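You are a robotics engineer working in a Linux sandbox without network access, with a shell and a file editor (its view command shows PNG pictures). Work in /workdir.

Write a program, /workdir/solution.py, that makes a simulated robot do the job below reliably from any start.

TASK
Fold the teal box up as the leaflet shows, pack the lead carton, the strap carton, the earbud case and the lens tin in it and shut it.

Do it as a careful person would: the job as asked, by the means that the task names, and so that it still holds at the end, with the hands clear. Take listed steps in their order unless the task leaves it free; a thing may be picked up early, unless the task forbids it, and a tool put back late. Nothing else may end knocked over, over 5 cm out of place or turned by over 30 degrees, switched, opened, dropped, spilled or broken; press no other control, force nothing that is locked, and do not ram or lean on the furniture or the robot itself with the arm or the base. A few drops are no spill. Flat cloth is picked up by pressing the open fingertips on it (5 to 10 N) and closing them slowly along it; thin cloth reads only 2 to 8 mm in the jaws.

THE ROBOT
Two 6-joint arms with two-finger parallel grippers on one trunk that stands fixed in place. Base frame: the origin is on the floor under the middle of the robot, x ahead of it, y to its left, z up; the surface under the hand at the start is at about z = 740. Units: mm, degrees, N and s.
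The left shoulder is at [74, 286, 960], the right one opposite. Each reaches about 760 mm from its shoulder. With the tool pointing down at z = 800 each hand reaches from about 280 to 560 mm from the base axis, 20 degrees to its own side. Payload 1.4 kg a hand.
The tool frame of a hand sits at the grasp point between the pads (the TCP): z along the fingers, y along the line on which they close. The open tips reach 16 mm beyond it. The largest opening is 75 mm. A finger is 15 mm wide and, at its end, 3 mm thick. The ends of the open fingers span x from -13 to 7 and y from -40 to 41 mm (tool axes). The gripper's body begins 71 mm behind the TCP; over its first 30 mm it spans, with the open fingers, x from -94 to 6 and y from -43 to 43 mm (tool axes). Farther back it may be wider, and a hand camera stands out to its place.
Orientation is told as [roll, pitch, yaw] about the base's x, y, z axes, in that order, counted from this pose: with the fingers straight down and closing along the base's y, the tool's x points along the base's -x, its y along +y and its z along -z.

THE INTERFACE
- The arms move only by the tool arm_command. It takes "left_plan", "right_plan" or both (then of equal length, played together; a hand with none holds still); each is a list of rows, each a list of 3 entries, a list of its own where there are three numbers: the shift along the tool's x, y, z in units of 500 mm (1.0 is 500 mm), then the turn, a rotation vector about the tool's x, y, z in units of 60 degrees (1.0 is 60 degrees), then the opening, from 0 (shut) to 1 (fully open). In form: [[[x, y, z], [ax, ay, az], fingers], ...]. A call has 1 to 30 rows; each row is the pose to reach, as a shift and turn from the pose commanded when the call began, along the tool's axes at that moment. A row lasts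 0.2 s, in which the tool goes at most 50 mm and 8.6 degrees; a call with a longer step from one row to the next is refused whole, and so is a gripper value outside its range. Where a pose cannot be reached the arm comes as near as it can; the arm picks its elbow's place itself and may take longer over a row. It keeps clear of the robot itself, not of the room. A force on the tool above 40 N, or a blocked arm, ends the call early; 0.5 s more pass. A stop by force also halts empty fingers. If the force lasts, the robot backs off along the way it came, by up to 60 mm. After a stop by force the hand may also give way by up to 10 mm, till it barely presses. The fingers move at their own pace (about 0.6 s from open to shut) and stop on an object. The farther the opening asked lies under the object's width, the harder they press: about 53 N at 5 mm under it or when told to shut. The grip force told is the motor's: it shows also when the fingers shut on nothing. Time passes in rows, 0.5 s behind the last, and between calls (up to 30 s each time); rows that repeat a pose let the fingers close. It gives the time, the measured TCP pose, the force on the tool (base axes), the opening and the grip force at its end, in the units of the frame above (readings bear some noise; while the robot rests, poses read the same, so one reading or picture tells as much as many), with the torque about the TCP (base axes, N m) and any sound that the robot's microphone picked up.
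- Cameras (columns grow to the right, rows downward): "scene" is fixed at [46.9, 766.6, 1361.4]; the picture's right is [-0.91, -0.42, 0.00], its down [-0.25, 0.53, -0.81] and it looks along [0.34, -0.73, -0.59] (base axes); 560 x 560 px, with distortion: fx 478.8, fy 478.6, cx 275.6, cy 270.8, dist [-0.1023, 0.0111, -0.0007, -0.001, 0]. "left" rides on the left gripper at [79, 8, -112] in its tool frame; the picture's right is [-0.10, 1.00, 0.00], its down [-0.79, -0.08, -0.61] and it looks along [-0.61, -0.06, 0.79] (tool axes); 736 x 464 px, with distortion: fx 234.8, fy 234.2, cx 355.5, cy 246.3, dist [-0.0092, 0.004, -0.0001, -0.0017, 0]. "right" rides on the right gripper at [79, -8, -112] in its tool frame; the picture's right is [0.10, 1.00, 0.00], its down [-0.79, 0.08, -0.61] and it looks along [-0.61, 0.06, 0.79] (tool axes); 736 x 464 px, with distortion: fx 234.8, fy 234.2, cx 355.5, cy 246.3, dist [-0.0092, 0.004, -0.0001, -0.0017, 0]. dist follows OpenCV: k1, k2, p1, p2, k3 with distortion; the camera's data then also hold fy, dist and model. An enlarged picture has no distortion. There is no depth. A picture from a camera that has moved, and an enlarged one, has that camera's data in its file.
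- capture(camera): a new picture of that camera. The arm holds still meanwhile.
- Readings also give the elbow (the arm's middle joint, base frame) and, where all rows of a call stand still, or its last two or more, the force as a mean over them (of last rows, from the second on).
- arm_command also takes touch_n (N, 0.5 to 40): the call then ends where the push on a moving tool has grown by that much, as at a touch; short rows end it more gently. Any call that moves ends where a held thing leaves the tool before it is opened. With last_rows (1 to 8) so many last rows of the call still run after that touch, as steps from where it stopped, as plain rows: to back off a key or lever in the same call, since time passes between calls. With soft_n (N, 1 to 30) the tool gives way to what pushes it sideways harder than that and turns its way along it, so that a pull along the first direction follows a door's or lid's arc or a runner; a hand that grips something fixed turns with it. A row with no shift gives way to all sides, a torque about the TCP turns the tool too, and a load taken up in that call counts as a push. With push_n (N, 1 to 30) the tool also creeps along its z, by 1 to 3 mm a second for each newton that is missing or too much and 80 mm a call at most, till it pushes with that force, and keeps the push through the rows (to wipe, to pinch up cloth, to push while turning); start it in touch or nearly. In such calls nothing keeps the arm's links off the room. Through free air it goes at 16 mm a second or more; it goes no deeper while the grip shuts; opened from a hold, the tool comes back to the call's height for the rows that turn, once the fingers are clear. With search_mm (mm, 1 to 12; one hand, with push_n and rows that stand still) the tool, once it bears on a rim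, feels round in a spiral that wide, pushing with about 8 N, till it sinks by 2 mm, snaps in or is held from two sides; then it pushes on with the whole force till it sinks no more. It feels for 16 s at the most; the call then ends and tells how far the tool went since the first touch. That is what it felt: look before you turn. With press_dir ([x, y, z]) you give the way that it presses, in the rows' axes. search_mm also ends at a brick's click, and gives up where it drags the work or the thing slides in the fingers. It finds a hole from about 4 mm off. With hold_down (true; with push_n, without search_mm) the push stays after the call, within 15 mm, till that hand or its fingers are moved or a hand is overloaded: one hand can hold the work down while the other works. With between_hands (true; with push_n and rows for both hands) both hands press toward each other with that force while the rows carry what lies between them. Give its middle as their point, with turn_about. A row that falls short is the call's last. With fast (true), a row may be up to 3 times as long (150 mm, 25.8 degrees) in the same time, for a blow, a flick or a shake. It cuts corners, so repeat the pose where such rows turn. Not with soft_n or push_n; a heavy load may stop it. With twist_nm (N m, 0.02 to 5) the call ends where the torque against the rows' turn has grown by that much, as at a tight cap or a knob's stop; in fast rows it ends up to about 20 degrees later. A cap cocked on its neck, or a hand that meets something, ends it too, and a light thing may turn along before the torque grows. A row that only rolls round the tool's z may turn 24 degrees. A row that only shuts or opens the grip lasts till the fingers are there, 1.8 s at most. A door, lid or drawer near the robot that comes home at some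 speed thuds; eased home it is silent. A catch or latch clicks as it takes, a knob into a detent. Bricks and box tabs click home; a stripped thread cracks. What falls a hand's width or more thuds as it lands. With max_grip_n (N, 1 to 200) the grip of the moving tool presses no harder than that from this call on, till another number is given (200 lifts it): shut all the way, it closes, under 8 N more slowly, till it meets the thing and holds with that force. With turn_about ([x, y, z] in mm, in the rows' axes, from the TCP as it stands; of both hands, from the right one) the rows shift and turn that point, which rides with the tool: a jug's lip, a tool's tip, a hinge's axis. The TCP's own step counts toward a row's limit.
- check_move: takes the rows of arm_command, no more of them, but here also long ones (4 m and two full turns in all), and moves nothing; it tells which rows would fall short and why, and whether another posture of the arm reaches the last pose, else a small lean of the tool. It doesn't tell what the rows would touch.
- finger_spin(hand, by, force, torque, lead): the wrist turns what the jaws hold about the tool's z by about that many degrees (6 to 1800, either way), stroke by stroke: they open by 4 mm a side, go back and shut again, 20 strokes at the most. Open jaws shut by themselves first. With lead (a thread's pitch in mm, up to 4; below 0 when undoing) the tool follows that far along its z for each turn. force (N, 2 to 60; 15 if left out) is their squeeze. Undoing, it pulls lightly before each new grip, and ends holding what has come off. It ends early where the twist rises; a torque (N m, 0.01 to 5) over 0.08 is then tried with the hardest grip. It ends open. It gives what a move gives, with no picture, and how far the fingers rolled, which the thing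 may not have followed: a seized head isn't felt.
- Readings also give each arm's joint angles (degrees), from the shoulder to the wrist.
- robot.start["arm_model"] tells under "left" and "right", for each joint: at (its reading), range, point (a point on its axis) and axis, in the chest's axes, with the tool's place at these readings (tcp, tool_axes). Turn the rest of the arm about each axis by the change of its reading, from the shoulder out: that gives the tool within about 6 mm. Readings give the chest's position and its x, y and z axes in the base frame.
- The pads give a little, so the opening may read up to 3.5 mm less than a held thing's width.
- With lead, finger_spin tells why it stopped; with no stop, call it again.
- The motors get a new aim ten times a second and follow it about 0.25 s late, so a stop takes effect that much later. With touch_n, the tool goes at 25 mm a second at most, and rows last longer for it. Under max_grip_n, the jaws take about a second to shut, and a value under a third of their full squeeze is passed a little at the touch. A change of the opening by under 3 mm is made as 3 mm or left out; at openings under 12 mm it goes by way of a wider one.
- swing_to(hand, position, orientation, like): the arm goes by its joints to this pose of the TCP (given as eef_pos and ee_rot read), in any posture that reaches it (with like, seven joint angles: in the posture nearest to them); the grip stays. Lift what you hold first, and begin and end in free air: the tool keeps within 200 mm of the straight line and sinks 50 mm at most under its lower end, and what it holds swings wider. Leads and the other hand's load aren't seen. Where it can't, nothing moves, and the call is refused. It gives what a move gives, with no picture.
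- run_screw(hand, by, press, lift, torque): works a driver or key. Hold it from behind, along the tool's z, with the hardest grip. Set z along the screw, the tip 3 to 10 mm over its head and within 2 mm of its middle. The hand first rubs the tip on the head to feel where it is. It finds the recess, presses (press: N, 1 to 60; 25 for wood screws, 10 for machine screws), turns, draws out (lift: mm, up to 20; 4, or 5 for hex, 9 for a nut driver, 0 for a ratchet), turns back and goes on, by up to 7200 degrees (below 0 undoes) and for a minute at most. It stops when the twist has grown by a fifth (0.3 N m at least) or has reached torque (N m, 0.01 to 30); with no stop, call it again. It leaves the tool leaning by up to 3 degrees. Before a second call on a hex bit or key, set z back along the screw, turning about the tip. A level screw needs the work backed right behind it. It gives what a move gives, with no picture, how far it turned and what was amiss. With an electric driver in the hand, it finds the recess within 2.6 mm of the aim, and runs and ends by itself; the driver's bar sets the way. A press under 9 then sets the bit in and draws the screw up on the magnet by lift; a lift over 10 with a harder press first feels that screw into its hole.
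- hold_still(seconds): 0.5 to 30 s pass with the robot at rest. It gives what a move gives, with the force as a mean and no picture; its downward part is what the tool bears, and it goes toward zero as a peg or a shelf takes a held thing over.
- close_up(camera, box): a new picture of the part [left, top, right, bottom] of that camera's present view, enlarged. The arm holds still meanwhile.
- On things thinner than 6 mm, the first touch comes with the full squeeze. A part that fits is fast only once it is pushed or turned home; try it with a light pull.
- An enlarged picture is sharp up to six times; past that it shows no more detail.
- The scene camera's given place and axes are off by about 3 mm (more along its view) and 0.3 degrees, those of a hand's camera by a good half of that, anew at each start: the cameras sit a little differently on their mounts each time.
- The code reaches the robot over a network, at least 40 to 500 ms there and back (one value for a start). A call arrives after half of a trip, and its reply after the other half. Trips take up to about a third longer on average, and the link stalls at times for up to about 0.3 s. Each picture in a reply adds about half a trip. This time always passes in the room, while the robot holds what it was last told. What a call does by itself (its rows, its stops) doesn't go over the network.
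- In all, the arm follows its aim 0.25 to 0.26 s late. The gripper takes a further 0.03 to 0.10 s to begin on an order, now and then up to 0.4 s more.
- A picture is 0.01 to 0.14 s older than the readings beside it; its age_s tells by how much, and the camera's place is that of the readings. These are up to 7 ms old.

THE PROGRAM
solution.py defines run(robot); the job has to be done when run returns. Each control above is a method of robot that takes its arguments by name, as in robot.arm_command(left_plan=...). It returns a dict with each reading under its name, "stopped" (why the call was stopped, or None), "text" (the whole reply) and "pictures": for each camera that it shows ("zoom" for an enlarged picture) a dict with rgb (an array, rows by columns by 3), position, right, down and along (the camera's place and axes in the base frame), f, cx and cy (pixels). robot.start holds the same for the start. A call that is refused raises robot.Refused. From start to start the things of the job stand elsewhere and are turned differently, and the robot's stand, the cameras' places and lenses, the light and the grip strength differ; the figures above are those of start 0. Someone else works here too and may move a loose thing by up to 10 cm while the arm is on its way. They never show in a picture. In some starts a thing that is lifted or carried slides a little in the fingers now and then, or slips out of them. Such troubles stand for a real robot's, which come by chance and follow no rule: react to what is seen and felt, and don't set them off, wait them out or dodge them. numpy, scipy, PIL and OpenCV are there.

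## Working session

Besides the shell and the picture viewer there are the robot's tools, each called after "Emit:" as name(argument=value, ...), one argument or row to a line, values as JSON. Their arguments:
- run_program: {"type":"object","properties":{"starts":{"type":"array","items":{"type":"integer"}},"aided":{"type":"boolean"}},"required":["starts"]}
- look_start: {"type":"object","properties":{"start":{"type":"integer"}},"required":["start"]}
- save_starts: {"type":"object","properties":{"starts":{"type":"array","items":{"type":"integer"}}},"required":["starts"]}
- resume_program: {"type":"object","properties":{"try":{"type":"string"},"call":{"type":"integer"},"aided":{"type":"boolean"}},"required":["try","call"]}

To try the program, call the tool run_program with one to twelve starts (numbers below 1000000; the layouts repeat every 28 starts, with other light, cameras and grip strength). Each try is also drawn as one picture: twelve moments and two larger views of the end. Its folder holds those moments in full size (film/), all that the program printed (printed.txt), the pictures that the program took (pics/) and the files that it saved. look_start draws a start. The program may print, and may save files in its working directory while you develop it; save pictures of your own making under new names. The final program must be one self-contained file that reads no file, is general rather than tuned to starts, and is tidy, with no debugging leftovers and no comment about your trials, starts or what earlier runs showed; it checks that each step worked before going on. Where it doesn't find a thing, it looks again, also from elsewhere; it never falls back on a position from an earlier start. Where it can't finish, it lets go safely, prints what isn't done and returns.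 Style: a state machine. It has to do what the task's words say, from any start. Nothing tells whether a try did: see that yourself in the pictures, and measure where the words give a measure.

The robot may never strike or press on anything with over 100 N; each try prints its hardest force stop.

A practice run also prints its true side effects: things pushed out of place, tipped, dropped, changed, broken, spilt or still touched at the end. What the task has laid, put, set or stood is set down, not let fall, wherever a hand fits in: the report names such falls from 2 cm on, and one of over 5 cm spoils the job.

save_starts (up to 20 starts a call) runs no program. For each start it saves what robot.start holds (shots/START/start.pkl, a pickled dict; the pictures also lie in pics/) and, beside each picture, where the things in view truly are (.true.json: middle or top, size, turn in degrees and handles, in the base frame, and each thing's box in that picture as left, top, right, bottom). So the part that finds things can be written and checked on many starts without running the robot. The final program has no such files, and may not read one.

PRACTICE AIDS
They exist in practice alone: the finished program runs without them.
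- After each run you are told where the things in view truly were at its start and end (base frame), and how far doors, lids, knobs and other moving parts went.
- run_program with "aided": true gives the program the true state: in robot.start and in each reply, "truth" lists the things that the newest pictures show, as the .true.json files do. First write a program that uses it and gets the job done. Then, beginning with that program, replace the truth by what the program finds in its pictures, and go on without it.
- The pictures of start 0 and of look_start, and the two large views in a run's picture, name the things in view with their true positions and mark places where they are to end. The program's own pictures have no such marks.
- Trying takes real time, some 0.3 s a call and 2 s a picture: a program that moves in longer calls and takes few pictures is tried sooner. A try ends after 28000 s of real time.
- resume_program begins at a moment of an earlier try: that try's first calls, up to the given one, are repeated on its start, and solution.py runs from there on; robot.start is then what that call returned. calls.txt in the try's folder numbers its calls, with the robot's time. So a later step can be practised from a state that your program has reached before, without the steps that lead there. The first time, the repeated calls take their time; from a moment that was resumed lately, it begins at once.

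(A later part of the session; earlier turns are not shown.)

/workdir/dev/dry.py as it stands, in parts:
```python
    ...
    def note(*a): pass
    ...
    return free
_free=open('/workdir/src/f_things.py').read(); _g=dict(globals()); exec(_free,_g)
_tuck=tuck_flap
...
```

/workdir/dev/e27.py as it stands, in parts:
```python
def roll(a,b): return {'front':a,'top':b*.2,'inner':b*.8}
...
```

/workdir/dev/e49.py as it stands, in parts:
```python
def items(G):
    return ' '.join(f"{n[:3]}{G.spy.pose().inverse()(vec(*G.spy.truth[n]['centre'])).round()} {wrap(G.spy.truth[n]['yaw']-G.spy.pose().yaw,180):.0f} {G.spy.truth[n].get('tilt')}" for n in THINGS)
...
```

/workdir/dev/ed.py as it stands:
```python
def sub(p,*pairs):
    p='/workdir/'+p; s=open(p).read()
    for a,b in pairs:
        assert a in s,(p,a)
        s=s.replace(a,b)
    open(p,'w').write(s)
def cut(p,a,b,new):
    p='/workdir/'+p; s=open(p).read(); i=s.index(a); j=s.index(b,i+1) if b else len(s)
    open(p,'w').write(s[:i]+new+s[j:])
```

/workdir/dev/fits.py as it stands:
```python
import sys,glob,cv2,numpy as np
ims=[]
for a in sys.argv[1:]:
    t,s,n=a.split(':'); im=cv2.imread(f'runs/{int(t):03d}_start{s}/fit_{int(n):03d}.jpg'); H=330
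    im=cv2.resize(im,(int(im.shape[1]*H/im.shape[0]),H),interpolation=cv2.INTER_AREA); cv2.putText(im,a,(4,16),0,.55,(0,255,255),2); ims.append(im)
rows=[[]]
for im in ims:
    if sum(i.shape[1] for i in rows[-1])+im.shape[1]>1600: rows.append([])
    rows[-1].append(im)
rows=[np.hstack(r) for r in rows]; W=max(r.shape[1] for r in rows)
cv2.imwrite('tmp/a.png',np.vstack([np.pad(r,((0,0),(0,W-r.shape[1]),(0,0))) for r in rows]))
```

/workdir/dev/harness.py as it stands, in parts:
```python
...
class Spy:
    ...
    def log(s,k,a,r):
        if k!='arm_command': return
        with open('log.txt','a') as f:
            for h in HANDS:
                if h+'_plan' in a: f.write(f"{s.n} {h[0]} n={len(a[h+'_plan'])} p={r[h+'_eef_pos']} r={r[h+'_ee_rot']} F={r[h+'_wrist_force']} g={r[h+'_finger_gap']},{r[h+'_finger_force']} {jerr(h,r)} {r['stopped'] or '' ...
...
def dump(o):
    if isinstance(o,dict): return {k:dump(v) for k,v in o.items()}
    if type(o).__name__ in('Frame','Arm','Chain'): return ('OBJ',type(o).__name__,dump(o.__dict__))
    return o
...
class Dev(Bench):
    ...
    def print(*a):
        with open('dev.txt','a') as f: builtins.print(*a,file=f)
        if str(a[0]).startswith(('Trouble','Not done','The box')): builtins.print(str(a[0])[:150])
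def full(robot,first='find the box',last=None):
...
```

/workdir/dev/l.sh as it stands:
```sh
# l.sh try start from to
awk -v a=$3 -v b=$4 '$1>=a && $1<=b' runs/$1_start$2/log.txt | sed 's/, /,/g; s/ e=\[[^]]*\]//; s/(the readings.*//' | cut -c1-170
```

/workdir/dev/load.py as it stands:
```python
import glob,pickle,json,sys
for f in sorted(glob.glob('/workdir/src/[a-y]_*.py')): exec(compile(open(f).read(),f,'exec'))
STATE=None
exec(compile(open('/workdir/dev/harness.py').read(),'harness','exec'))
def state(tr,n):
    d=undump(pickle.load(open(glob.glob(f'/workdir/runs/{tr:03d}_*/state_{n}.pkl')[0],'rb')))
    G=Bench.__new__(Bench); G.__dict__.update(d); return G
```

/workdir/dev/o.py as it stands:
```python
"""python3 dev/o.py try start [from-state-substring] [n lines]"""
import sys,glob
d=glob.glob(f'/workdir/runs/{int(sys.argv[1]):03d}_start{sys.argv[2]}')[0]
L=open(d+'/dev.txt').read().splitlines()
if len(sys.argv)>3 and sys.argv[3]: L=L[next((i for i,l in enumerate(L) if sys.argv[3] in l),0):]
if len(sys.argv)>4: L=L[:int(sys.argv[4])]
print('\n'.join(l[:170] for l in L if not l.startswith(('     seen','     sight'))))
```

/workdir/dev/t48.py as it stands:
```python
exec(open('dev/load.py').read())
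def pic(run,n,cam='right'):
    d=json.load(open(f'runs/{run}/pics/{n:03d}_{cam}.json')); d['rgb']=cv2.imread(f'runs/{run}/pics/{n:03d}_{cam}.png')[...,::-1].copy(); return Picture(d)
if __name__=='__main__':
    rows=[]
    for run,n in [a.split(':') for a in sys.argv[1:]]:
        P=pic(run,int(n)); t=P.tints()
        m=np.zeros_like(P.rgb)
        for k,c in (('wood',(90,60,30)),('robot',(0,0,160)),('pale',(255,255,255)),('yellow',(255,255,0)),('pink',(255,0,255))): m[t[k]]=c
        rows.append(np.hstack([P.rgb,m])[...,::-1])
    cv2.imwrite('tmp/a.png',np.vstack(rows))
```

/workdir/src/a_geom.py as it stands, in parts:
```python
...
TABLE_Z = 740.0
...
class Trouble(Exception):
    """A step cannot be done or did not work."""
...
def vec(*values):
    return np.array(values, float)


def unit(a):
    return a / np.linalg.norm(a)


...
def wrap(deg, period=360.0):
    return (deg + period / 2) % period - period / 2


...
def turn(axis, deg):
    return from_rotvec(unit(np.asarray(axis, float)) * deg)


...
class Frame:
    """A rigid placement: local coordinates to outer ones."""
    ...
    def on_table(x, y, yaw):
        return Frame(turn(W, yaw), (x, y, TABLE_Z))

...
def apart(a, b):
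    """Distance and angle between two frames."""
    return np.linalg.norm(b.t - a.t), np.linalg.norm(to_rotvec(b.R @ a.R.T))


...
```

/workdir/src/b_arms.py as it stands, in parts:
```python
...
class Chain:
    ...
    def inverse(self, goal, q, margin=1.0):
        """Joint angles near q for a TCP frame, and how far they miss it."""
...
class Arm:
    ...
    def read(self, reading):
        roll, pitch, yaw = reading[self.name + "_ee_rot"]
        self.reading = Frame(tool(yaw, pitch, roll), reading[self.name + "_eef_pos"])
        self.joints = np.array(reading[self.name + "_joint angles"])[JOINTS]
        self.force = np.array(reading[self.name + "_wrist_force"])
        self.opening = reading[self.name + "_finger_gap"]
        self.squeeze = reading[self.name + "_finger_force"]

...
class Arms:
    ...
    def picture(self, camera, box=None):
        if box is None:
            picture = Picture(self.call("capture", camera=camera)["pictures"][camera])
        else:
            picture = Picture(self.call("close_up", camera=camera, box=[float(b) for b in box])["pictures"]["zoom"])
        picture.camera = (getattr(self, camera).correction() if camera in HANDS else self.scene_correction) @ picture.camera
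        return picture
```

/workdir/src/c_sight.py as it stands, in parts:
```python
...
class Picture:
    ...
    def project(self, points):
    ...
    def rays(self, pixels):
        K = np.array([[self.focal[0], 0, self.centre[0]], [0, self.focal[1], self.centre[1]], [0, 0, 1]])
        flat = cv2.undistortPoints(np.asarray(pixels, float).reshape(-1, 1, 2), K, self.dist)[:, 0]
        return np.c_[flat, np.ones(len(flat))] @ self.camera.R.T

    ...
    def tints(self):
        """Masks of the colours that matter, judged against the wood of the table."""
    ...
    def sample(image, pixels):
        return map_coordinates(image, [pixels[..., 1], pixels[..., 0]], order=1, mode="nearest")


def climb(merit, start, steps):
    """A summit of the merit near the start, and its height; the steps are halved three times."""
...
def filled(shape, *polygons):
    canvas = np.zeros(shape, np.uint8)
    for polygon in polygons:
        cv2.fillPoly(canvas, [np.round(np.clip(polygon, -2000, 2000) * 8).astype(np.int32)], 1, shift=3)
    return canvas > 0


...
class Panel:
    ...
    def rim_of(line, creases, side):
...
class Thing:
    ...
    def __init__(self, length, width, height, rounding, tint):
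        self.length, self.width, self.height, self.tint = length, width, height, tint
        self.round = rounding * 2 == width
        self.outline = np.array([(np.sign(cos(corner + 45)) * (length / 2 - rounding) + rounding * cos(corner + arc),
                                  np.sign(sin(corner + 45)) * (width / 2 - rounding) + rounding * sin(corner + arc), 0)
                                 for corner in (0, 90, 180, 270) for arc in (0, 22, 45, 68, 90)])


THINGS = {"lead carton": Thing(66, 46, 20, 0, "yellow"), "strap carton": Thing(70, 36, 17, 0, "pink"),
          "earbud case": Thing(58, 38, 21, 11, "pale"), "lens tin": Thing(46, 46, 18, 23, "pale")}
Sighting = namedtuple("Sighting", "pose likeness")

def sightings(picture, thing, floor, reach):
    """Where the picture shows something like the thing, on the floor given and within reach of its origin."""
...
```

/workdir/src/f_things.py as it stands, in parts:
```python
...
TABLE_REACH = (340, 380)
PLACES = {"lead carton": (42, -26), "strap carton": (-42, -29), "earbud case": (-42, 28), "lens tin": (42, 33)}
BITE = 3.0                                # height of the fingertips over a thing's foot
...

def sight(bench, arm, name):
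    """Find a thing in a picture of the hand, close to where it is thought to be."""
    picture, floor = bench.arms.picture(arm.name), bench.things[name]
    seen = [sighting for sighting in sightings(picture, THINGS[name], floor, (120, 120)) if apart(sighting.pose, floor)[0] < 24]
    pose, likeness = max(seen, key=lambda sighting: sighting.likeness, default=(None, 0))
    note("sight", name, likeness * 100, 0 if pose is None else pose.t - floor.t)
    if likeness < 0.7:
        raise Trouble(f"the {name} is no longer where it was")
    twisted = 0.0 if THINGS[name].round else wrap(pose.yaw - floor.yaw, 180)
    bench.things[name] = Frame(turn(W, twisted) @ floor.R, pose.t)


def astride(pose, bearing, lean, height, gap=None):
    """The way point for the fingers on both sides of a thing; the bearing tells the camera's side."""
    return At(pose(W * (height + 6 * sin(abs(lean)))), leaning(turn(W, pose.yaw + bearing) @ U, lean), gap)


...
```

View /workdir/tmp/a.png

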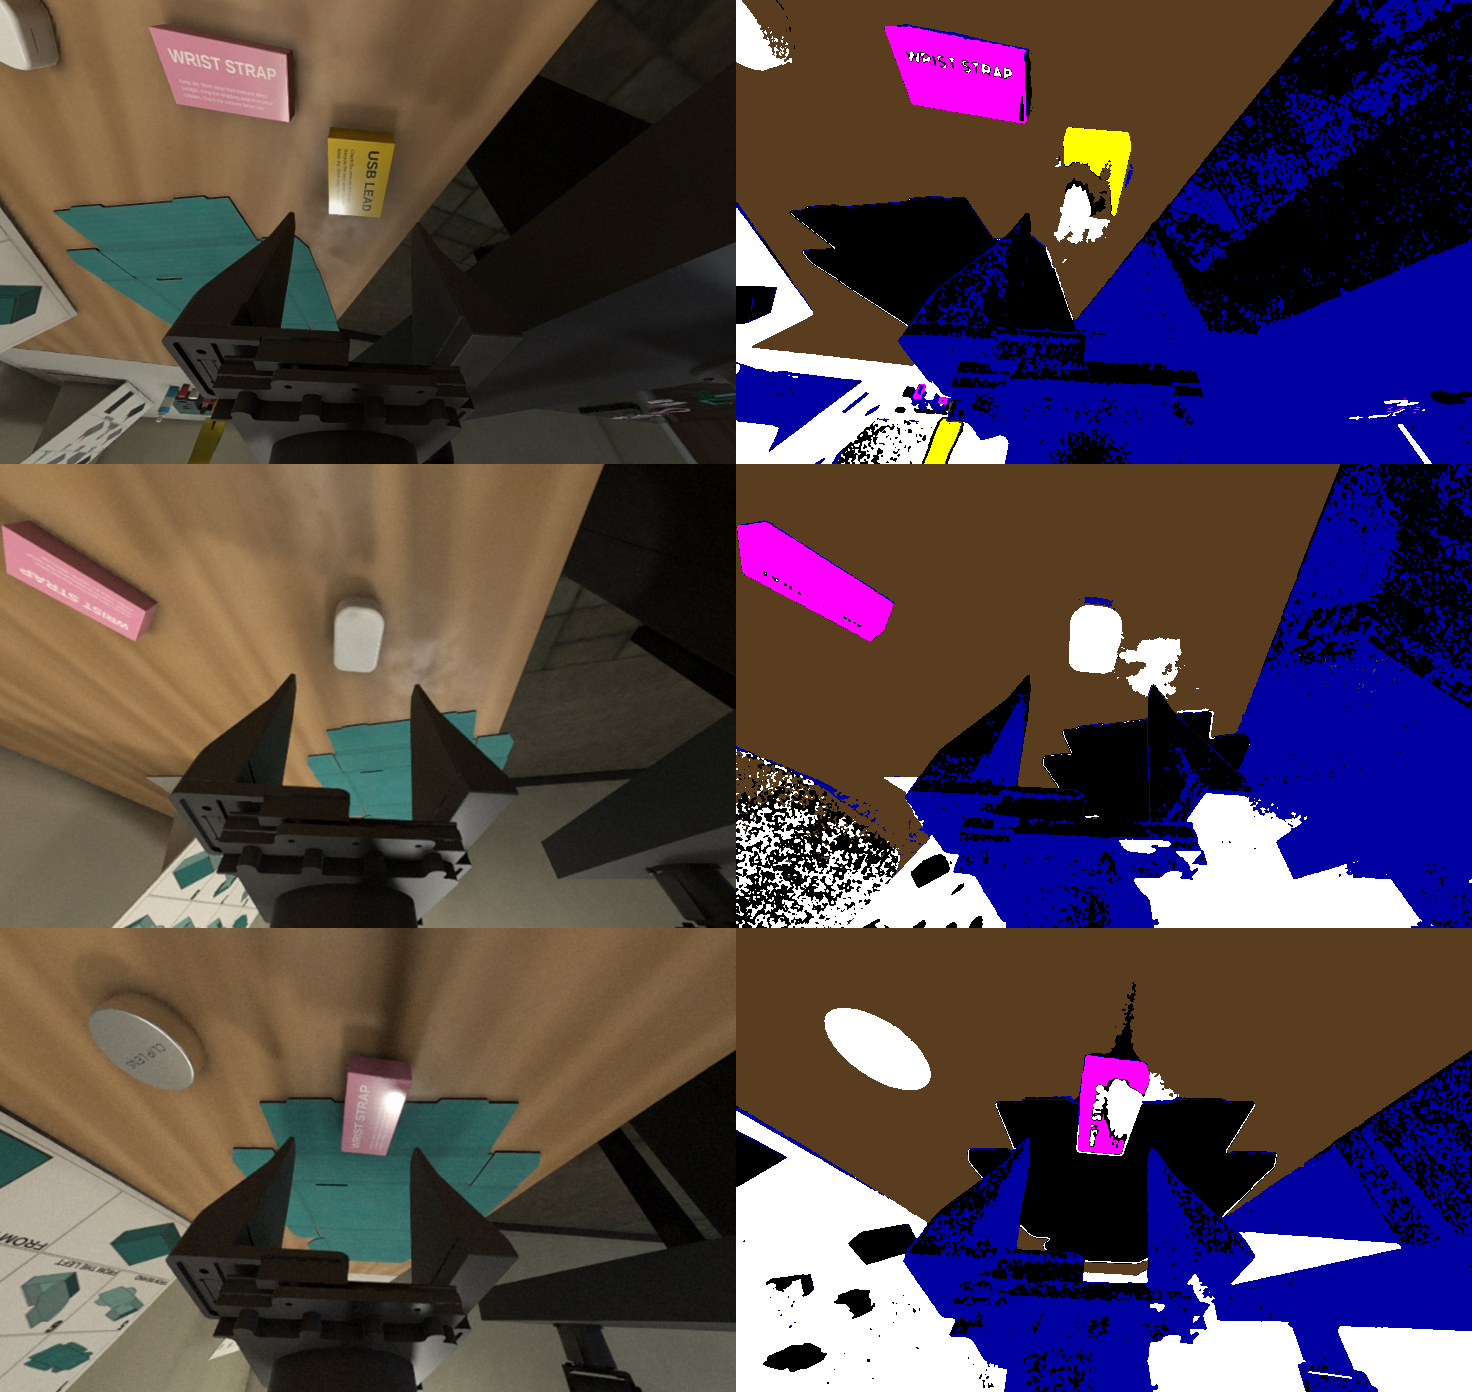

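```bash
cd /workdir && cat > dev/t49.py <<'E'
exec(open('dev/t48.py').read().split("if __name__")[0])
import time
def outlined(picture, thing, floor):
    rim = np.array(Panel.rim_of(thing.outline[:, :2], (), 1)) if False else None
    ends = np.roll(thing.outline, -1, 0)
    run = np.r_[0, np.cumsum(np.linalg.norm(ends - thing.outline, axis=1))]
    s = np.linspace(0, run[-1], 60, endpoint=False)
    closed=np.r_[thing.outline,thing.outline[:1]]
    at=lambda s: np.array([np.interp(s%run[-1], run, c) for c in closed.T]).T
    points=at(s); along=at(s+1)-at(s-1); normals=np.cross(along,W); normals/=np.linalg.norm(normals,axis=1)[:,None]
    shades = np.log(cv2.GaussianBlur(picture.rgb.astype(np.float32), (0, 0), 0.7) + 8)
    facing = normals @ floor.inverse()(picture.camera.t) > 40
    points, normals = np.r_[points + W * thing.height, points[facing]], np.r_[normals, normals[facing]]
    w=np.r_[np.ones(60),np.full(facing.sum(),.5)]
    def merits(shifts, yaw, wide):
        R=turn(W,yaw)
        inside, outside = (cv2.remap(shades, np.float32(picture.project(floor((points + side * normals) @ R.T + shifts[:, None]))), None, cv2.INTER_LINEAR) for side in (-wide, wide))
        return np.minimum(np.linalg.norm(inside - outside, axis=2) / SAT, 1) @ w / w.sum()
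    shifts = np.array(list(product(*[np.arange(-22, 23, 2.0)] * 2, [0])))
    _, yaw, k = max((m.max(), yaw, m.argmax()) for yaw in range(-12, 13, 4) for m in [merits(shifts, yaw, 2.0)])
    (x, y, yaw), merit = climb(lambda x, y, yaw: merits(vec((x, y, 0)), yaw, 1.5)[0], (*shifts[k, :2], yaw), (2, 2, 4))
    pose=floor @ Frame(turn(W, yaw), (x, y, 0))
    top=filled(shades.shape[:2],picture.project(pose(thing.outline+W*thing.height)))
    return pose, merit, picture.tints()[thing.tint][top].mean()
SAT=float(sys.argv[1]) if len(sys.argv)>1 else .3
rng=np.random.default_rng(0)
try: D=pickle.load(open('tmp/sights.pkl','rb'))
except Exception:
    D=[]
    for f in sorted(glob.glob('runs/10[4-8]_*/pics/*_right.png')):
        run=f.split('/')[1]; n=int(f.split('/')[3][:3]); P=pic(run,n)
        tcp=P.camera.t+P.camera.R@vec(0,0,0); ray=P.rays([[355,190]])[0]
        if ray[2]>-0.5 or P.camera.t[2]>960: continue
        p=P.camera.t+ray*(TABLE_Z+18-P.camera.t[2])/ray[2]; fl=Frame.on_table(*p[:2],0)
        for name,th in THINGS.items():
            for sg in sightings(P,th,fl,(100,100)):
                if apart(sg.pose,fl)[0]<45 and (sg.likeness>.85 or (sg.likeness>.4 and th.tint!='pale') or (run=='108_start19' and n>130 and name=='earbud case')): D.append((run,n,name,sg.pose.t,sg.pose.yaw,sg.likeness))
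    pickle.dump(D,open('tmp/sights.pkl','wb'))
print(len(D)); R={}; ims=[]
for run,n,name,t,yaw,like in D:
    P=pic(run,n); T=Frame.on_table(*t[:2],yaw); th=THINGS[name]
    fl=Frame.on_table(*(t[:2]+rng.uniform(-12,12,2)*(like>.85)),yaw+rng.uniform(-6,6)*(like>.85)); t0=time.time()
    pose,m,share=outlined(P,th,fl); e=T.inverse()(pose.t)[:2]; ey=0 if th.round else wrap(pose.yaw-yaw,180)
    far=outlined(P,th,T@Frame(t=(rng.choice([-1,1])*rng.uniform(35,70),rng.choice([-1,1])*rng.uniform(30,70),0)))
    R.setdefault(name,[]).append((like,m,share,*e,ey,far[1],far[2]))
    if like<.85 or np.abs(e).max()>4 or m<.6:
        im=P.rgb[...,::-1].copy(); px=P.project(pose(th.outline+W*th.height)); cv2.polylines(im,[np.int32(px*8)],True,(0,255,0),1,cv2.LINE_AA,3)
        c=px.mean(0).astype(int); im=np.pad(im,((80,80),(80,80),(0,0)))[c[1]:c[1]+160,c[0]:c[0]+160].copy(); cv2.putText(im,f'{like:.2f} {m:.2f} {share:.2f}',(2,12),0,.42,(0,255,255),1); cv2.putText(im,f'{run[:3]}_{run[9:]}:{n}',(2,155),0,.4,(0,255,255),1); ims.append(im)
np.set_printoptions(precision=2)
for name,r in R.items():
    r=np.array(r); g=r[r[:,0]>.85]; print(name,len(r),'merit',np.percentile(r[:,1],[0,5,50]),'share',np.percentile(r[:,2],[0,5,50]),'err95',np.percentile(np.abs(g[:,3:6]),95,axis=0),'max',np.abs(g[:,3:6]).max(0),'far',np.percentile(r[:,6],[50,100]),np.percentile(r[:,7],[50,100]))
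print(time.time()-t0,len(ims))
ims=ims[:40]; ims+=[0*ims[0]]*(-len(ims)%8); cv2.imwrite('tmp/a.png',np.vstack([np.hstack(ims[i:i+8]) for i in range(0,len(ims),8)]))
E
time python3 dev/t49.py 0.3
```

```text
Traceback (most recent call last):
  File "/workdir/dev/t49.py", line 27, in <module>
    try: D=pickle.load(open('tmp/sights.pkl','rb'))
                       ~~~~^^^^^^^^^^^^^^^^^^^^^^^
FileNotFoundError: [Errno 2] No such file or directory: 'tmp/sights.pkl'

During handling of the above exception, another exception occurred:

Traceback (most recent call last):
  File "/workdir/dev/t49.py", line 31, in <module>
    run=f.split('/')[1]; n=int(f.split('/')[3][:3]); P=pic(run,n)
                                                       ~~~^^^^^^^
  File "<string>", line 3, in pic
FileNotFoundError: [Errno 2] No such file or directory: 'runs/108_start13/pics/102_right.json'

real	0m30.059s
user	0m27.531s
sys	0m2.593s
```

View /workdir/tmp/a.png

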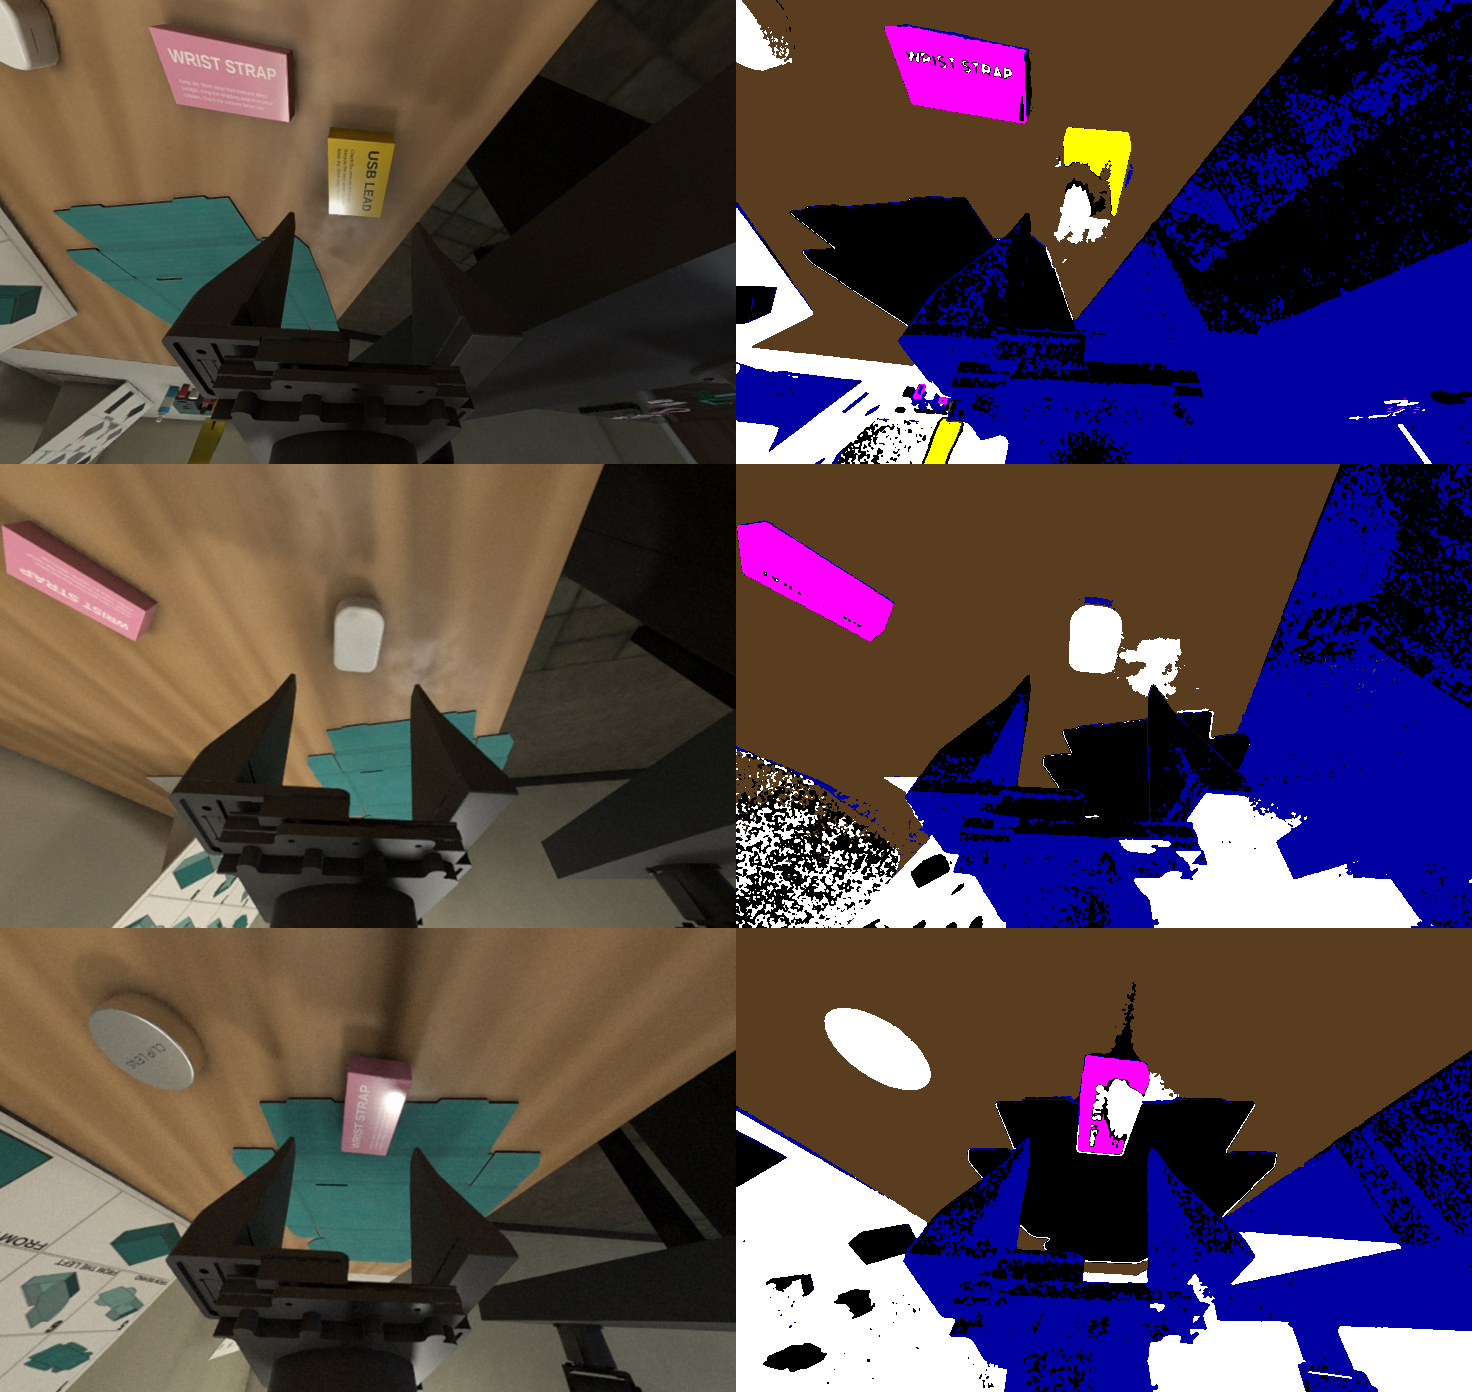

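```bash
cd /workdir && sed -i "s/int(f.split('\/')\[3\]\[:3\])/int(f.split('\/')[3].split('_')[0])/" dev/t49.py && time python3 dev/t49.py 0.3
```

```text
190
strap carton 48 merit [0.59 0.87 0.98] share [0.57 0.58 0.95] err95 [3.   0.94 2.26] max [3.53 1.   3.41] far [0.52 0.81] [0.   0.13]
lead carton 46 merit [0.81 0.87 1.  ] share [0.41 0.46 0.98] err95 [2.58 1.53 2.47] max [ 2.89 10.25  3.84] far [0.52 0.77] [0.   0.55]
earbud case 42 merit [0.52 0.68 0.97] share [0.63 0.86 0.95] err95 [2.18 1.8  5.44] max [4.47 2.72 8.42] far [0.44 0.87] [0.   0.18]
lens tin 54 merit [0.65 0.78 0.91] share [0.84 0.85 0.94] err95 [1.71 1.75 0.  ] max [7.24 2.08 0.  ] far [0.41 0.82] [0.   0.84]
0.2339932918548584 26
real	1m51.094s
user	1m43.600s
sys	0m7.730s
```

View /workdir/tmp/a.png

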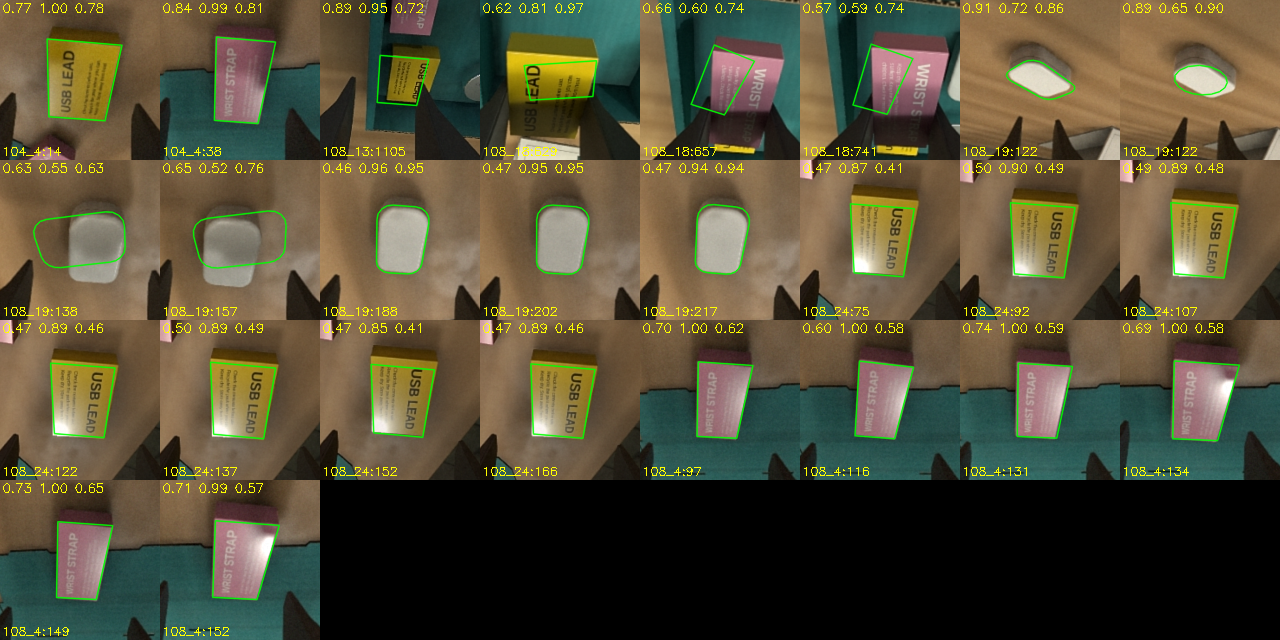

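```bash
cd /workdir && python3 - <<'E'
exec(open('/workdir/dev/ed.py').read())
sub('src/c_sight.py',('''                                 for corner in (0, 90, 180, 270) for arc in (0, 22, 45, 68, 90)])
''','''                                 for corner in (0, 90, 180, 270) for arc in (0, 22, 45, 68, 90)])
        closed = np.r_[self.outline, self.outline[:1]]
        run = np.r_[0, np.cumsum(np.linalg.norm(np.diff(closed, axis=0), axis=1))]
        self.rim = np.array([np.interp(np.linspace(0, run[-1], 60, endpoint=False), run, part) for part in closed.T]).T
        self.normals = np.array([unit(np.cross(along, W)) for along in np.roll(self.rim, -1, 0) - np.roll(self.rim, 1, 0)])
'''))
s=open('src/c_sight.py').read().rstrip('\n')+'''


def outlined(picture, thing, guess):
    """The pose near the guess at which edges frame the thing, or None; glare does not disturb that."""
    shades = np.log(cv2.GaussianBlur(picture.rgb.astype(np.float32), (0, 0), 0.7) + 8)
    facing = thing.normals @ guess.inverse()(picture.camera.t) > 40
    points, normals = np.r_[thing.rim + W * thing.height, thing.rim[facing]], np.r_[thing.normals, thing.normals[facing]]
    weights = np.where(points[:, 2] > 0, 2, 1)

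    def framed(shifts, yaw, band):
        sides = (guess((points + side * normals) @ turn(W, yaw).T + shifts[:, None]) for side in (-band, band))
        inside, outside = (cv2.remap(shades, np.float32(picture.project(side)), None, cv2.INTER_LINEAR) for side in sides)
        return np.average(np.minimum(np.linalg.norm(inside - outside, axis=2) / 0.3, 1), 1, weights)

    shifts, yaws = vec(*product(range(-22, 23, 2), range(-22, 23, 2), [0])), np.arange(-12, 13, 4)
    row, column = np.unravel_index(np.argmax([framed(shifts, yaw, 2) for yaw in yaws]), (len(yaws), len(shifts)))
    (x, y, yaw), merit = climb(lambda x, y, yaw: framed(vec((x, y, 0)), yaw, 1.5)[0], (*shifts[column, :2], yaws[row]), (2, 2, 4))
    pose = guess @ Frame(turn(W, 0 if thing.round else yaw), (x, y, 0))
    tinted = picture.sample(np.float32(picture.tints()[thing.tint]), picture.project(pose(thing.rim * 0.8 + W * thing.height)))
    note("sight", merit * 100, tinted.mean() * 100, x, y, yaw)
    return pose if merit > 0.65 and tinted.mean() > 0.3 else None
'''
open('src/c_sight.py','w').write(s)
cut('src/f_things.py','def sight(','def astride','''def sight(bench, arm, name):
    """Find a thing in a picture of the hand, close to where it is thought to be."""
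    pose = outlined(bench.arms.picture(arm.name), THINGS[name], bench.things[name])
    if pose is None:
        raise Trouble(f"the {name} is no longer where it was")
    bench.things[name] = pose


''')
E
for s in 21 4 0 13 6 18; do echo "=== $s"; python3 dev/o.py 108 $s "== crease the back" 60 | grep -v -E "picked|^     (left|right) wing" | cut -c1-130; done
```

```text
=== 21
== crease the back wall [538] t=1348
[553] S 0.83 [384  18] -6 err [-2. 10.] 0 back=33 | off 
== raise the back wall [553] t=1401
[577] S 0.91 [419 -45] 0 err [-3.  9.] 0 back=50 lid=-9 | off 
== fold the near wing [577] t=1468
[603] S 0.83 [496 -52] 26 err [-2. 11.] 1 back=42 LW=82 | off 
== fold the far wing [603] t=1542
[631] S 0.72 [444 -38] 32 err [-2.  9.] 0 back=38 RW=94 | off 
== fold the flap [631] t=1621
[657] S 0.71 [422 -42] 0 err [-4.  9.] 1 back=35 flap=37 | off 
== fold the flap [657] t=1693
[683] S 0.74 [422 -44] -1 err [-3. 10.] 0 back=31 flap=-4 | off 
== fold the flap [683] t=1760
Trouble in 'fold the flap': the left hand has not got the card between its pads.
[708] S 0.74 [422 -45] -1 err [-3. 10.] 0 back=30 flap=-6 | off 
== fold the flap [708] t=1819
Trouble in 'fold the flap': the left hand has not got the card between its pads.
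[733] S 0.76 [421 -45] -1 err [-3.  9.] 1 back=29 flap=-3 | off 
== fold the flap [733] t=1879
Trouble in 'fold the flap': the left hand has not got the card between its pads.
[758] S 0.79 [420 -45] -1 err [-2.  9.] 0 back=28 flap=-6 | off 
== fold the flap [758] t=1938
Trouble in 'fold the flap': the left hand has not got the card between its pads.
[785] S 0.85 [418 -46] -1 err [-3.  9.] 0 back=29 flap=69 | off 
== pack the things [785] t=1998
[903] S 0.88 [418 -50] -1 err [-3.  9.] 0  | off 
== shut the lid [903] t=2227
=== 4
== crease the back wall [625] t=1481
[640] S 0.80 [385  26] -6 err [-8. -2.] 0 back=32 | off 
== raise the back wall [640] t=1532
[664] S 0.86 [419 -42] 0 err [-8. -5.] 0 back=42 lid=10 | off 
== fold the near wing [664] t=1596
[690] S 0.76 [493 -49] 25 err [-9. -5.] 0 back=40 LW=88 | off 
== fold the far wing [690] t=1663
[716] S 0.88 [442 -34] 32 err [-6. -4.] 0 back=39 RW=93 | off 
== fold the flap [716] t=1736
[742] S 0.71 [420 -41] -1 err [-8. -2.] 0 back=31 flap=6 | off 
== fold the flap [742] t=1805
Trouble in 'fold the flap': the left hand has not got the card between its pads.
[767] S 0.76 [418 -43] 0 err [-7. -4.] 0 back=31 flap=60 | off 
== pack the things [767] t=1860
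[889] S 0.76 [418 -44] 0 err [-7. -4.] 0  | off 
== shut the lid [889] t=2072
[904] r 176 0.95 lid=55 flap=59 | true lid=53 flap=58
[906] r 148 0.88 lid=60 flap=61 | true lid=58 flap=58
[908] r 85 0.79 lid=71 flap=66 | true lid=68 flap=58
[910] r 80 0.77 lid=69 flap=76 | true lid=67 flap=58
Trouble in 'shut the lid': the lid does not come to the right height.
[926] S 0.78 [416 -51] 2 err [-8. -0.] 0 back=50 lid=38 flap=56 | off 
== shut the lid [926] t=2171
[940] r 72 0.78 lid=76 flap=54 | true lid=73 flap=57
[942] r 176 0.93 lid=53 flap=59 | true lid=52 flap=57
[944] r 175 0.95 lid=53 flap=58 | true lid=52 flap=57
[946] r 177 0.93 lid=53 flap=58 | true lid=51 flap=57
Trouble in 'shut the lid': the lid does not come to the right height.
[958] S 0.76 [418 -85] -1 err [-8. -1.] 0 back=56 lid=35 flap=64 | off 
== shut the lid [958] t=2251
=== 0
== crease the back wall [452] t=1154
[467] S 0.84 [375  24] -6 err [1. 3.] 0 back=33 | off 
== raise the back wall [467] t=1205
[491] S 0.91 [419 -44] 1 err [1. 1.] 0 back=44 lid=5 | off 
== fold the near wing [491] t=1273
[518] S 0.85 [493 -51] 25 err [1. 2.] -1 back=42 LW=70 | off 
== fold the near wing [518] t=1347
[548] S 0.58 [494 -94] 22 err [  7. -19.] 0 back=35 LW=82 | off 
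== fold the far wing [548] t=1438
[552] r 128 0.48  | true front=52 top=44 inner=73 back=39 LS=89 LFE=88 LBE=88 RS=88 RFE=85 RBE=86 [503 -68 741] 22.0 
Trouble in 'fold the far wing': the right hand does not see the box as expected.
[562] S 0.52 [497 -92] 23 err [ 10. -17.] 1 back=31 RW=25 | off 
== fold the far wing [562] t=1469
[566] r 126 0.48  | true front=52 top=44 inner=73 back=39 LS=89 LFE=88 LBE=88 RS=88 RFE=85 RBE=86 [503 -68 741] 22.0 
Trouble in 'fold the far wing': the right hand does not see the box as expected.
[576] S 0.53 [497 -92] 23 err [ 10. -17.] 1 back=30 RW=27 | off 
== fold the far wing [576] t=1503
[580] r 127 0.48  | true front=52 top=44 inner=73 back=39 LS=89 LFE=88 LBE=88 RS=88 RFE=85 RBE=86 [503 -68 741] 22.0 
Trouble in 'fold the far wing': the right hand does not see the box as expected.
[590] S 0.51 [497 -92] 23 err [ 10. -17.] 1 back=31 RW=25 | off 
== fold the far wing [590] t=1534
[594] r 123 0.46  | true front=52 top=44 inner=73 back=39 LS=89 LFE=88 LBE=88 RS=88 RFE=85 RBE=86 [503 -68 741] 22.0 
Trouble in 'fold the far wing': the right hand does not see the box as expected.
[608] S 0.69 [482 -58] 21 err [-6. 17.] -1 back=46 RW=5 | off 
== fold the far wing [608] t=1583
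Trouble in 'fold the far wing': the right hand has not got the card between its pads.
[629] S 0.81 [487 -38] 18 err [-1.  4.] -1 back=40 RW=0 | off 
== fold the far wing [629] t=1639
Trouble in 'fold the far wing': the right hand has not got the card between its pads.
[645] S 0.54 [505 -87] 18 err [ 18. -44.] -1 back=41 RW=18 | off 
== fold the far wing [645] t=1672
[649] r 104 0.47  | true front=15 top=36 inner=64 back=38 LS=89 LFE=88 LBE=87 RS=88 RFE=76 RBE=86 [503 -35 741] 19.0 
Trouble in 'fold the far wing': the right hand does not see the box as expected.
[659] S 0.53 [505 -86] 18 err [ 18. -44.] -1 back=41 RW=20 | off 
Not done: fold the far wing, fold the flap, pack the things, shut the lid.
== end [659] t=1704
=== 13
== crease the back wall [459] t=1002
[474] S 0.84 [386  25] -6 err [2. 7.] 2 back=32 | off 
== raise the back wall [474] t=1049
[498] S 0.86 [418 -42] 0 err [3. 2.] 2 back=44 lid=6 | off 
== fold the near wing [498] t=1109
[525] S 0.94 [495 -52] 25 err [4. 0.] 1 back=40 LW=77 | off 
== fold the far wing [525] t=1175
[552] S 0.86 [441 -34] 31 err [2. 4.] 2 back=37 RW=93 | off 
== fold the flap [552] t=1244
[578] S 0.70 [418 -41] -1 err [2. 6.] 1 back=35 flap=35 | off 
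== fold the flap [578] t=1308
[604] S 0.84 [418 -40] -1 err [2. 5.] 1 back=31 flap=65 | off 
== pack the things [604] t=1365
[727] S 0.81 [418 -38] 0 err [2. 6.] 2  | off 
== shut the lid [727] t=1563
[742] r 91 0.80 lid=45 flap=32 | true lid=32
[744] r 40 0.28 lid=45 flap=30 | true front=90 top=76 inner=102 back=61 lid=19 LW=78 LFE=90 LBE=87 RFE=90 RBE=87 [ 418 -140  741] 
Trouble in 'shut the lid': the right hand does not see the box as expected.
[759] S 0.85 [ 422 -124] 1 err [ 5. 12.] 2 back=49 lid=14 flap=83 | off 
== shut the lid [759] t=1651
[774] S 0.79 [420 -40] -1 err [3. 6.] 2  | off 
[789] r 130 0.87 lid=47 flap=40 | true lid=40 flap=61
[791] r 124 0.83 lid=50 flap=36 | true lid=40 flap=61
[793] r 51 0.29 lid=45 flap=30 | true front=90 top=75 inner=104 back=64 lid=21 LS=89 LW=76 LFE=90 LBE=88 RBE=88 [ 430 -150  741] -
Trouble in 'shut the lid': the right hand does not see the box as expected.
[812] S 0.82 [ 432 -145] -2 err [2. 4.] 1 back=37 lid=39 flap=35 | off 
== fold the flap [812] t=1799
Trouble in 'fold the flap': the left hand cannot reach the place.
[832] S 0.68 [419 -44] -1 err [3. 3.] 2 back=35 flap=10 | off 
=== 6
== crease the back wall [483] t=1194
[498] S 0.96 [398  20] -5 err [ 7. -1.] 0 back=33 | off 
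== raise the back wall [498] t=1246
[522] S 0.91 [420 -37] 0 err [ 6. -1.] 0 back=45 lid=8 | off 
== fold the near wing [522] t=1310
[548] S 0.73 [491 -41] 25 err [ 6. -1.] 0 back=43 LW=89 | off 
== fold the far wing [548] t=1378
[575] S 0.70 [438 -29] 32 err [ 7. -0.] 1 back=42 RW=90 | off 
== fold the flap [575] t=1453
[601] S 0.79 [419 -34] -1 err [7. 1.] 0 back=36 flap=56 | off 
== pack the things [601] t=1522
[744] S 0.78 [419 -37] -1 err [7. 1.] 1  | off 
== shut the lid [744] t=1779
[759] r 175 0.88 lid=57 flap=59 | true lid=56 flap=58
[761] r 110 0.83 lid=65 flap=65 | true lid=63 flap=58
[767] r 123 1.00 lid=81 flap=84 | true lid=82 flap=93
[777] S 0.86 [416 -41] -1 err [ 5. -2.] 0 back=84 lid=89 flap=84 | off 
== shut the lid [777] t=1869
[792] r 141 1.00 lid=88 flap=76 | true lid=92 flap=88
[794] r 145 1.00 lid=88 flap=76 | true lid=95 flap=85
[796] r 143 0.99 lid=89 flap=76 | true lid=95
[798] r 142 0.99 lid=88 flap=76 | true lid=95
Trouble in 'shut the lid': the left hand cannot reach [421.  75. 807.].
[809] S 0.90 [418   1] 1 err [ 6. -2.] 0 back=84 lid=91 flap=76 | off 
The box is folded, packed and shut.
== end [809] t=1955
=== 18
== crease the back wall [437] t=1060
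[452] S 0.81 [381  21] -7 err [1. 4.] -2 back=33 | off 
== raise the back wall [452] t=1111
[476] S 0.82 [418 -42] 0 err [1. 2.] -2 back=41 lid=7 | off 
== fold the near wing [476] t=1176
[503] S 0.87 [493 -47] 25 err [2. 3.] -2 back=40 LW=84 | off 
== fold the far wing [503] t=1247
[531] S 0.93 [440 -35] 31 err [2. 3.] -2 back=38 RW=90 | off 
== fold the flap [531] t=1325
[557] S 0.79 [417 -40] -1 err [1. 3.] -2 back=34 flap=66 | off 
== pack the things [557] t=1393
[702] S 0.75 [417 -41] -1 err [1. 2.] -2  | off 
== shut the lid [702] t=1647
[717] r 185 0.95 lid=50 flap=60 | true lid=49 flap=58
[719] r 172 0.84 lid=54 flap=62 | true lid=53 flap=58
[721] r 87 0.78 lid=73 flap=63 | true lid=70 flap=58
[723] r 92 0.88 lid=71 flap=76 | true lid=69 flap=58
Trouble in 'shut the lid': the lid does not come to the right height.
[735] S 0.55 [421 -52] 2 err [ 6. 13.] -1 back=70 lid=20 flap=70 | off 
== shut the lid [735] t=1724
[749] r 95 0.73 lid=75 flap=56 | true lid=71 flap=58
[751] r 188 0.98 lid=53 flap=59 | true lid=52 flap=58
[753] r 178 0.94 lid=52 flap=61 | true lid=51 flap=58
[755] r 172 0.92 lid=52 flap=61 | true lid=51 flap=58
Trouble in 'shut the lid': the lid does not come to the right height.
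[767] S 0.56 [427 -76] 0 err [ 8. 12.] -2 back=88 lid=-4 flap=14 | off 
== fold the flap [767] t=1810
```

```bash
cd /workdir && sh dev/l.sh 108 13 728 744; python3 dev/o.py 108 21 "== shut" 30 | cut -c1-200;  python3 dev/o.py 108 18 "[767] S" 30 | cut -c1-200; python3 dev/fits.py 108:13:736 108:13:742 108:13:744 108:18:717 108:18:721 108:18:723; ls runs/108_start13/fit_7[34]*
```

```text
728 l n=28 p=[354.6,283.2,948.6] r=[-68.9,-11.6,25.6] F=[-0.2,-0.3,1.8] g=0.0,41.1 q=[-28  10 125  40  21  -7]  
729 l n=6 p=[352.2,281.5,832.4] r=[-69.6,-10.3,25.9] F=[0.0,-0.1,1.2] g=0.0,40.4 q=[-28  30 133  13  20  -7]  
730 l n=8 p=[420.1,150.0,800.7] r=[-72.0,-11.2,27.2] F=[-1.3,1.4,1.3] g=0.0,40.8 q=[ -1  45 138 -60  34  50]  
731 r n=30 p=[426.9,-193.9,873.9] r=[60.3,-9.2,-14.1] F=[-0.2,0.7,1.1] g=0.0,38.9 q=[ -6  28 116  15  32  14]  
732 r n=1 p=[413.0,-199.1,862.8] r=[61.9,-4.3,-15.5] F=[0.4,0.2,0.6] g=0.0,38.6 q=[ -8  30 118  15  30  15]  
733 r n=1 p=[411.1,-197.9,843.2] r=[62.4,-3.6,-15.7] F=[0.2,-0.3,1.0] g=0.0,37.7 q=[ -8  33 119  11  29  16]  
735 r n=4 p=[410.6,-161.3,786.5] r=[62.4,-3.9,-15.1] F=[-0.1,-1.0,1.1] g=0.0,37.6 q=[ -2  42 123 -12  31  26]  
736 r n=2 p=[420.2,-162.2,788.5] r=[62.6,-6.2,-15.6] F=[-0.3,-1.1,-2.1] g=0.0,38.0 q=[ -2  42 123 -14  32  26]  
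737 r n=5 p=[414.8,-143.1,787.6] r=[62.4,-4.7,-15.2] F=[1.8,-0.7,0.3] g=0.0,37.9 q=[  1  42 124 -18  33  31]  
738 l n=27 p=[413.7,19.1,855.6] r=[-62.9,-15.1,27.5] F=[-0.9,4.5,-1.0] g=0.0,40.6 q=[ 24  28 135 -44  63  59]  
738 r n=27 p=[415.8,-142.1,786.9] r=[62.1,-4.8,-15.5] F=[2.2,-2.7,-0.1] g=0.0,38.5 q=[  1  42 124 -18  33  31]  
739 l n=9 p=[412.0,35.2,822.9] r=[-62.9,-15.8,26.7] F=[0.0,1.4,3.1] g=72.0,0.1 q=[ 22  34 137 -51  60  56]  
740 l n=8 p=[422.0,21.1,818.2] r=[-57.7,-19.6,27.1] F=[-0.7,5.0,5.8] g=72.0,0.1 q=[ 26  33 133 -44  68  54]  
740 r n=8 p=[416.1,-145.1,785.1] r=[61.6,-4.8,-16.1] F=[0.4,-3.8,0.1] g=0.0,37.7 q=[  1  42 124 -18  34  31]  
741 r n=6 p=[421.9,-196.4,847.2] r=[62.4,-6.2,-14.9] F=[-0.3,0.0,-1.6] g=0.0,38.1 q=[ -8  33 117  10  29  15]  
743 l n=9 p=[415.7,-5.3,797.5] r=[-48.9,-21.9,20.2] F=[-2.0,2.8,2.3] g=72.0,0.0 q=[ 31  35 126 -32  74  49]  
== shut the lid [903] t=2227
[918] r 91 0.86 lid=44 flap=48 | true lid=33
[920] r 42 0.25 lid=46 flap=32 | true front=90 top=72 inner=106 back=60 lid=18 LW=78 LFE=90 LBE=88 RFE=90 RBE=87 [ 419 -152  741] 1.0 
Trouble in 'shut the lid': the right hand does not see the box as expected.
[935] S 0.95 [ 420 -144] 2 err [-5. 18.] 0 back=82 lid=92 flap=90 | off 
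== shut the lid [935] t=2325
[954] S 0.70 [421 -44] 0 err [-5. 11.] 2  | off 
[961] r 20 0.15  | true front=90 top=72 inner=107 back=4 lid=13 flap=85 LS=89 LW=78 LFE=90 LBE=88 [ 478 -203  741] -3.0 
Trouble in 'shut the lid': the right hand does not see the box as expected.
[971] S 0.85 [ 481 -200] -2 err [-4. 12.] 0 back=8 lid=9 flap=76 | off 
== shut the lid [971] t=2420
[986] S 0.90 [421 -45] -1 err [-3. 10.] 0  | off 
[1002] r 100 0.53 lid=44 flap=65 | true front=52 top=49 inner=62 back=91 lid=40 flap=64 LS=86 LW=71 LBE=98 RBE=98 [428 -70 741] -5.0 
[1004] r 86 0.43 lid=44 flap=65 | true front=51 top=49 inner=62 back=91 lid=41 flap=64 LW=70 LFE=88 LBE=96 RBE=98 [433 -85 741] -5.0 
Trouble in 'shut the lid': the right hand does not see the box as expected.
[1023] S 0.43 [428 -52] -1 err [-5. 61.] 0 back=44 lid=6 flap=62 | off 
Trouble after 'shut the lid': the box is not to be seen.
== shut the lid [1029] t=2614
[1035] r 11 0.07  | true front=50 top=49 inner=62 back=76 lid=26 flap=63 LW=70 LFE=88 LBE=88 RW=89 [ 427 -107  741] -2.0 
Trouble in 'shut the lid': the right hand does not see the box as expected.
[1053] S 0.46 [428 -52] -1 err [-5. 62.] 1 back=57 lid=-7 flap=63 | off 
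Trouble after 'shut the lid': the box is not to be seen.
== shut the lid [1059] t=2729
[1065] r 0 0.00  | true front=50 top=49 inner=62 back=76 lid=25 flap=63 LW=70 LFE=87 LBE=88 RW=89 [ 427 -107  741] -2.0 
Trouble in 'shut the lid': the right hand does not see the box as expected.
[1083] S 0.42 [428 -52] -1 err [-5. 63.] 0 back=44 lid=7 flap=61 | off 
Trouble after 'shut the lid': the box is not to be seen.
== shut the lid [1089] t=2843
[767] S 0.56 [427 -76] 0 err [ 8. 12.] -2 back=88 lid=-4 flap=14 | off 
== fold the flap [767] t=1810
Trouble in 'fold the flap': the left hand cannot reach the place.
[795] S 0.51 [422 -38] -1 err [4. 5.] -2 back=60 flap=90 | off 
== shut the lid [795] t=1889
[802] r 96 0.48  | true front=90 top=73 inner=106 back=49 lid=40 flap=58 LW=82 LFE=90 LBE=87 RW=89 RFE=90 [426 -31 741] 1.0 
Trouble in 'shut the lid': the right hand does not see the box as expected.
[812] S 0.56 [427 -42] 0 err [9. 2.] -1 back=45 lid=64 flap=80 | off 
== shut the lid [812] t=1934
[826] r 128 0.96 lid=79 flap=54 | true lid=77 flap=59
[828] r 143 0.92 lid=45 flap=75 | true lid=57 flap=58
[830] r 121 0.86 lid=66 flap=65 | true lid=69 flap=58
[836] r 119 0.92 lid=78 flap=90 | true lid=80 flap=93
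[846] S 0.61 [418 -37] -1 err [0. 4.] -2 back=90 lid=92 flap=84 | off 
The box is folded, packed and shut.
== end [846] t=2035
runs/108_start13/fit_734.jpg
runs/108_start13/fit_742.jpg
runs/108_start13/fit_744.jpg[ WARN:0@0.013] global loadsave.cpp:275 findDecoder imread_('runs/108_start13/fit_736.jpg'): can't open/read file: check file path/integrity
Traceback (most recent call last):
  File "/workdir/dev/fits.py", line 5, in <module>
    im=cv2.resize(im,(int(im.shape[1]*H/im.shape[0]),H),interpolation=cv2.INTER_AREA); cv2.putText(im,a,(4,16),0,.55,(0,255,255),2); ims.append(im)
                          ^^^^^^^^
AttributeError: 'NoneType' object has no attribute 'shape'
```

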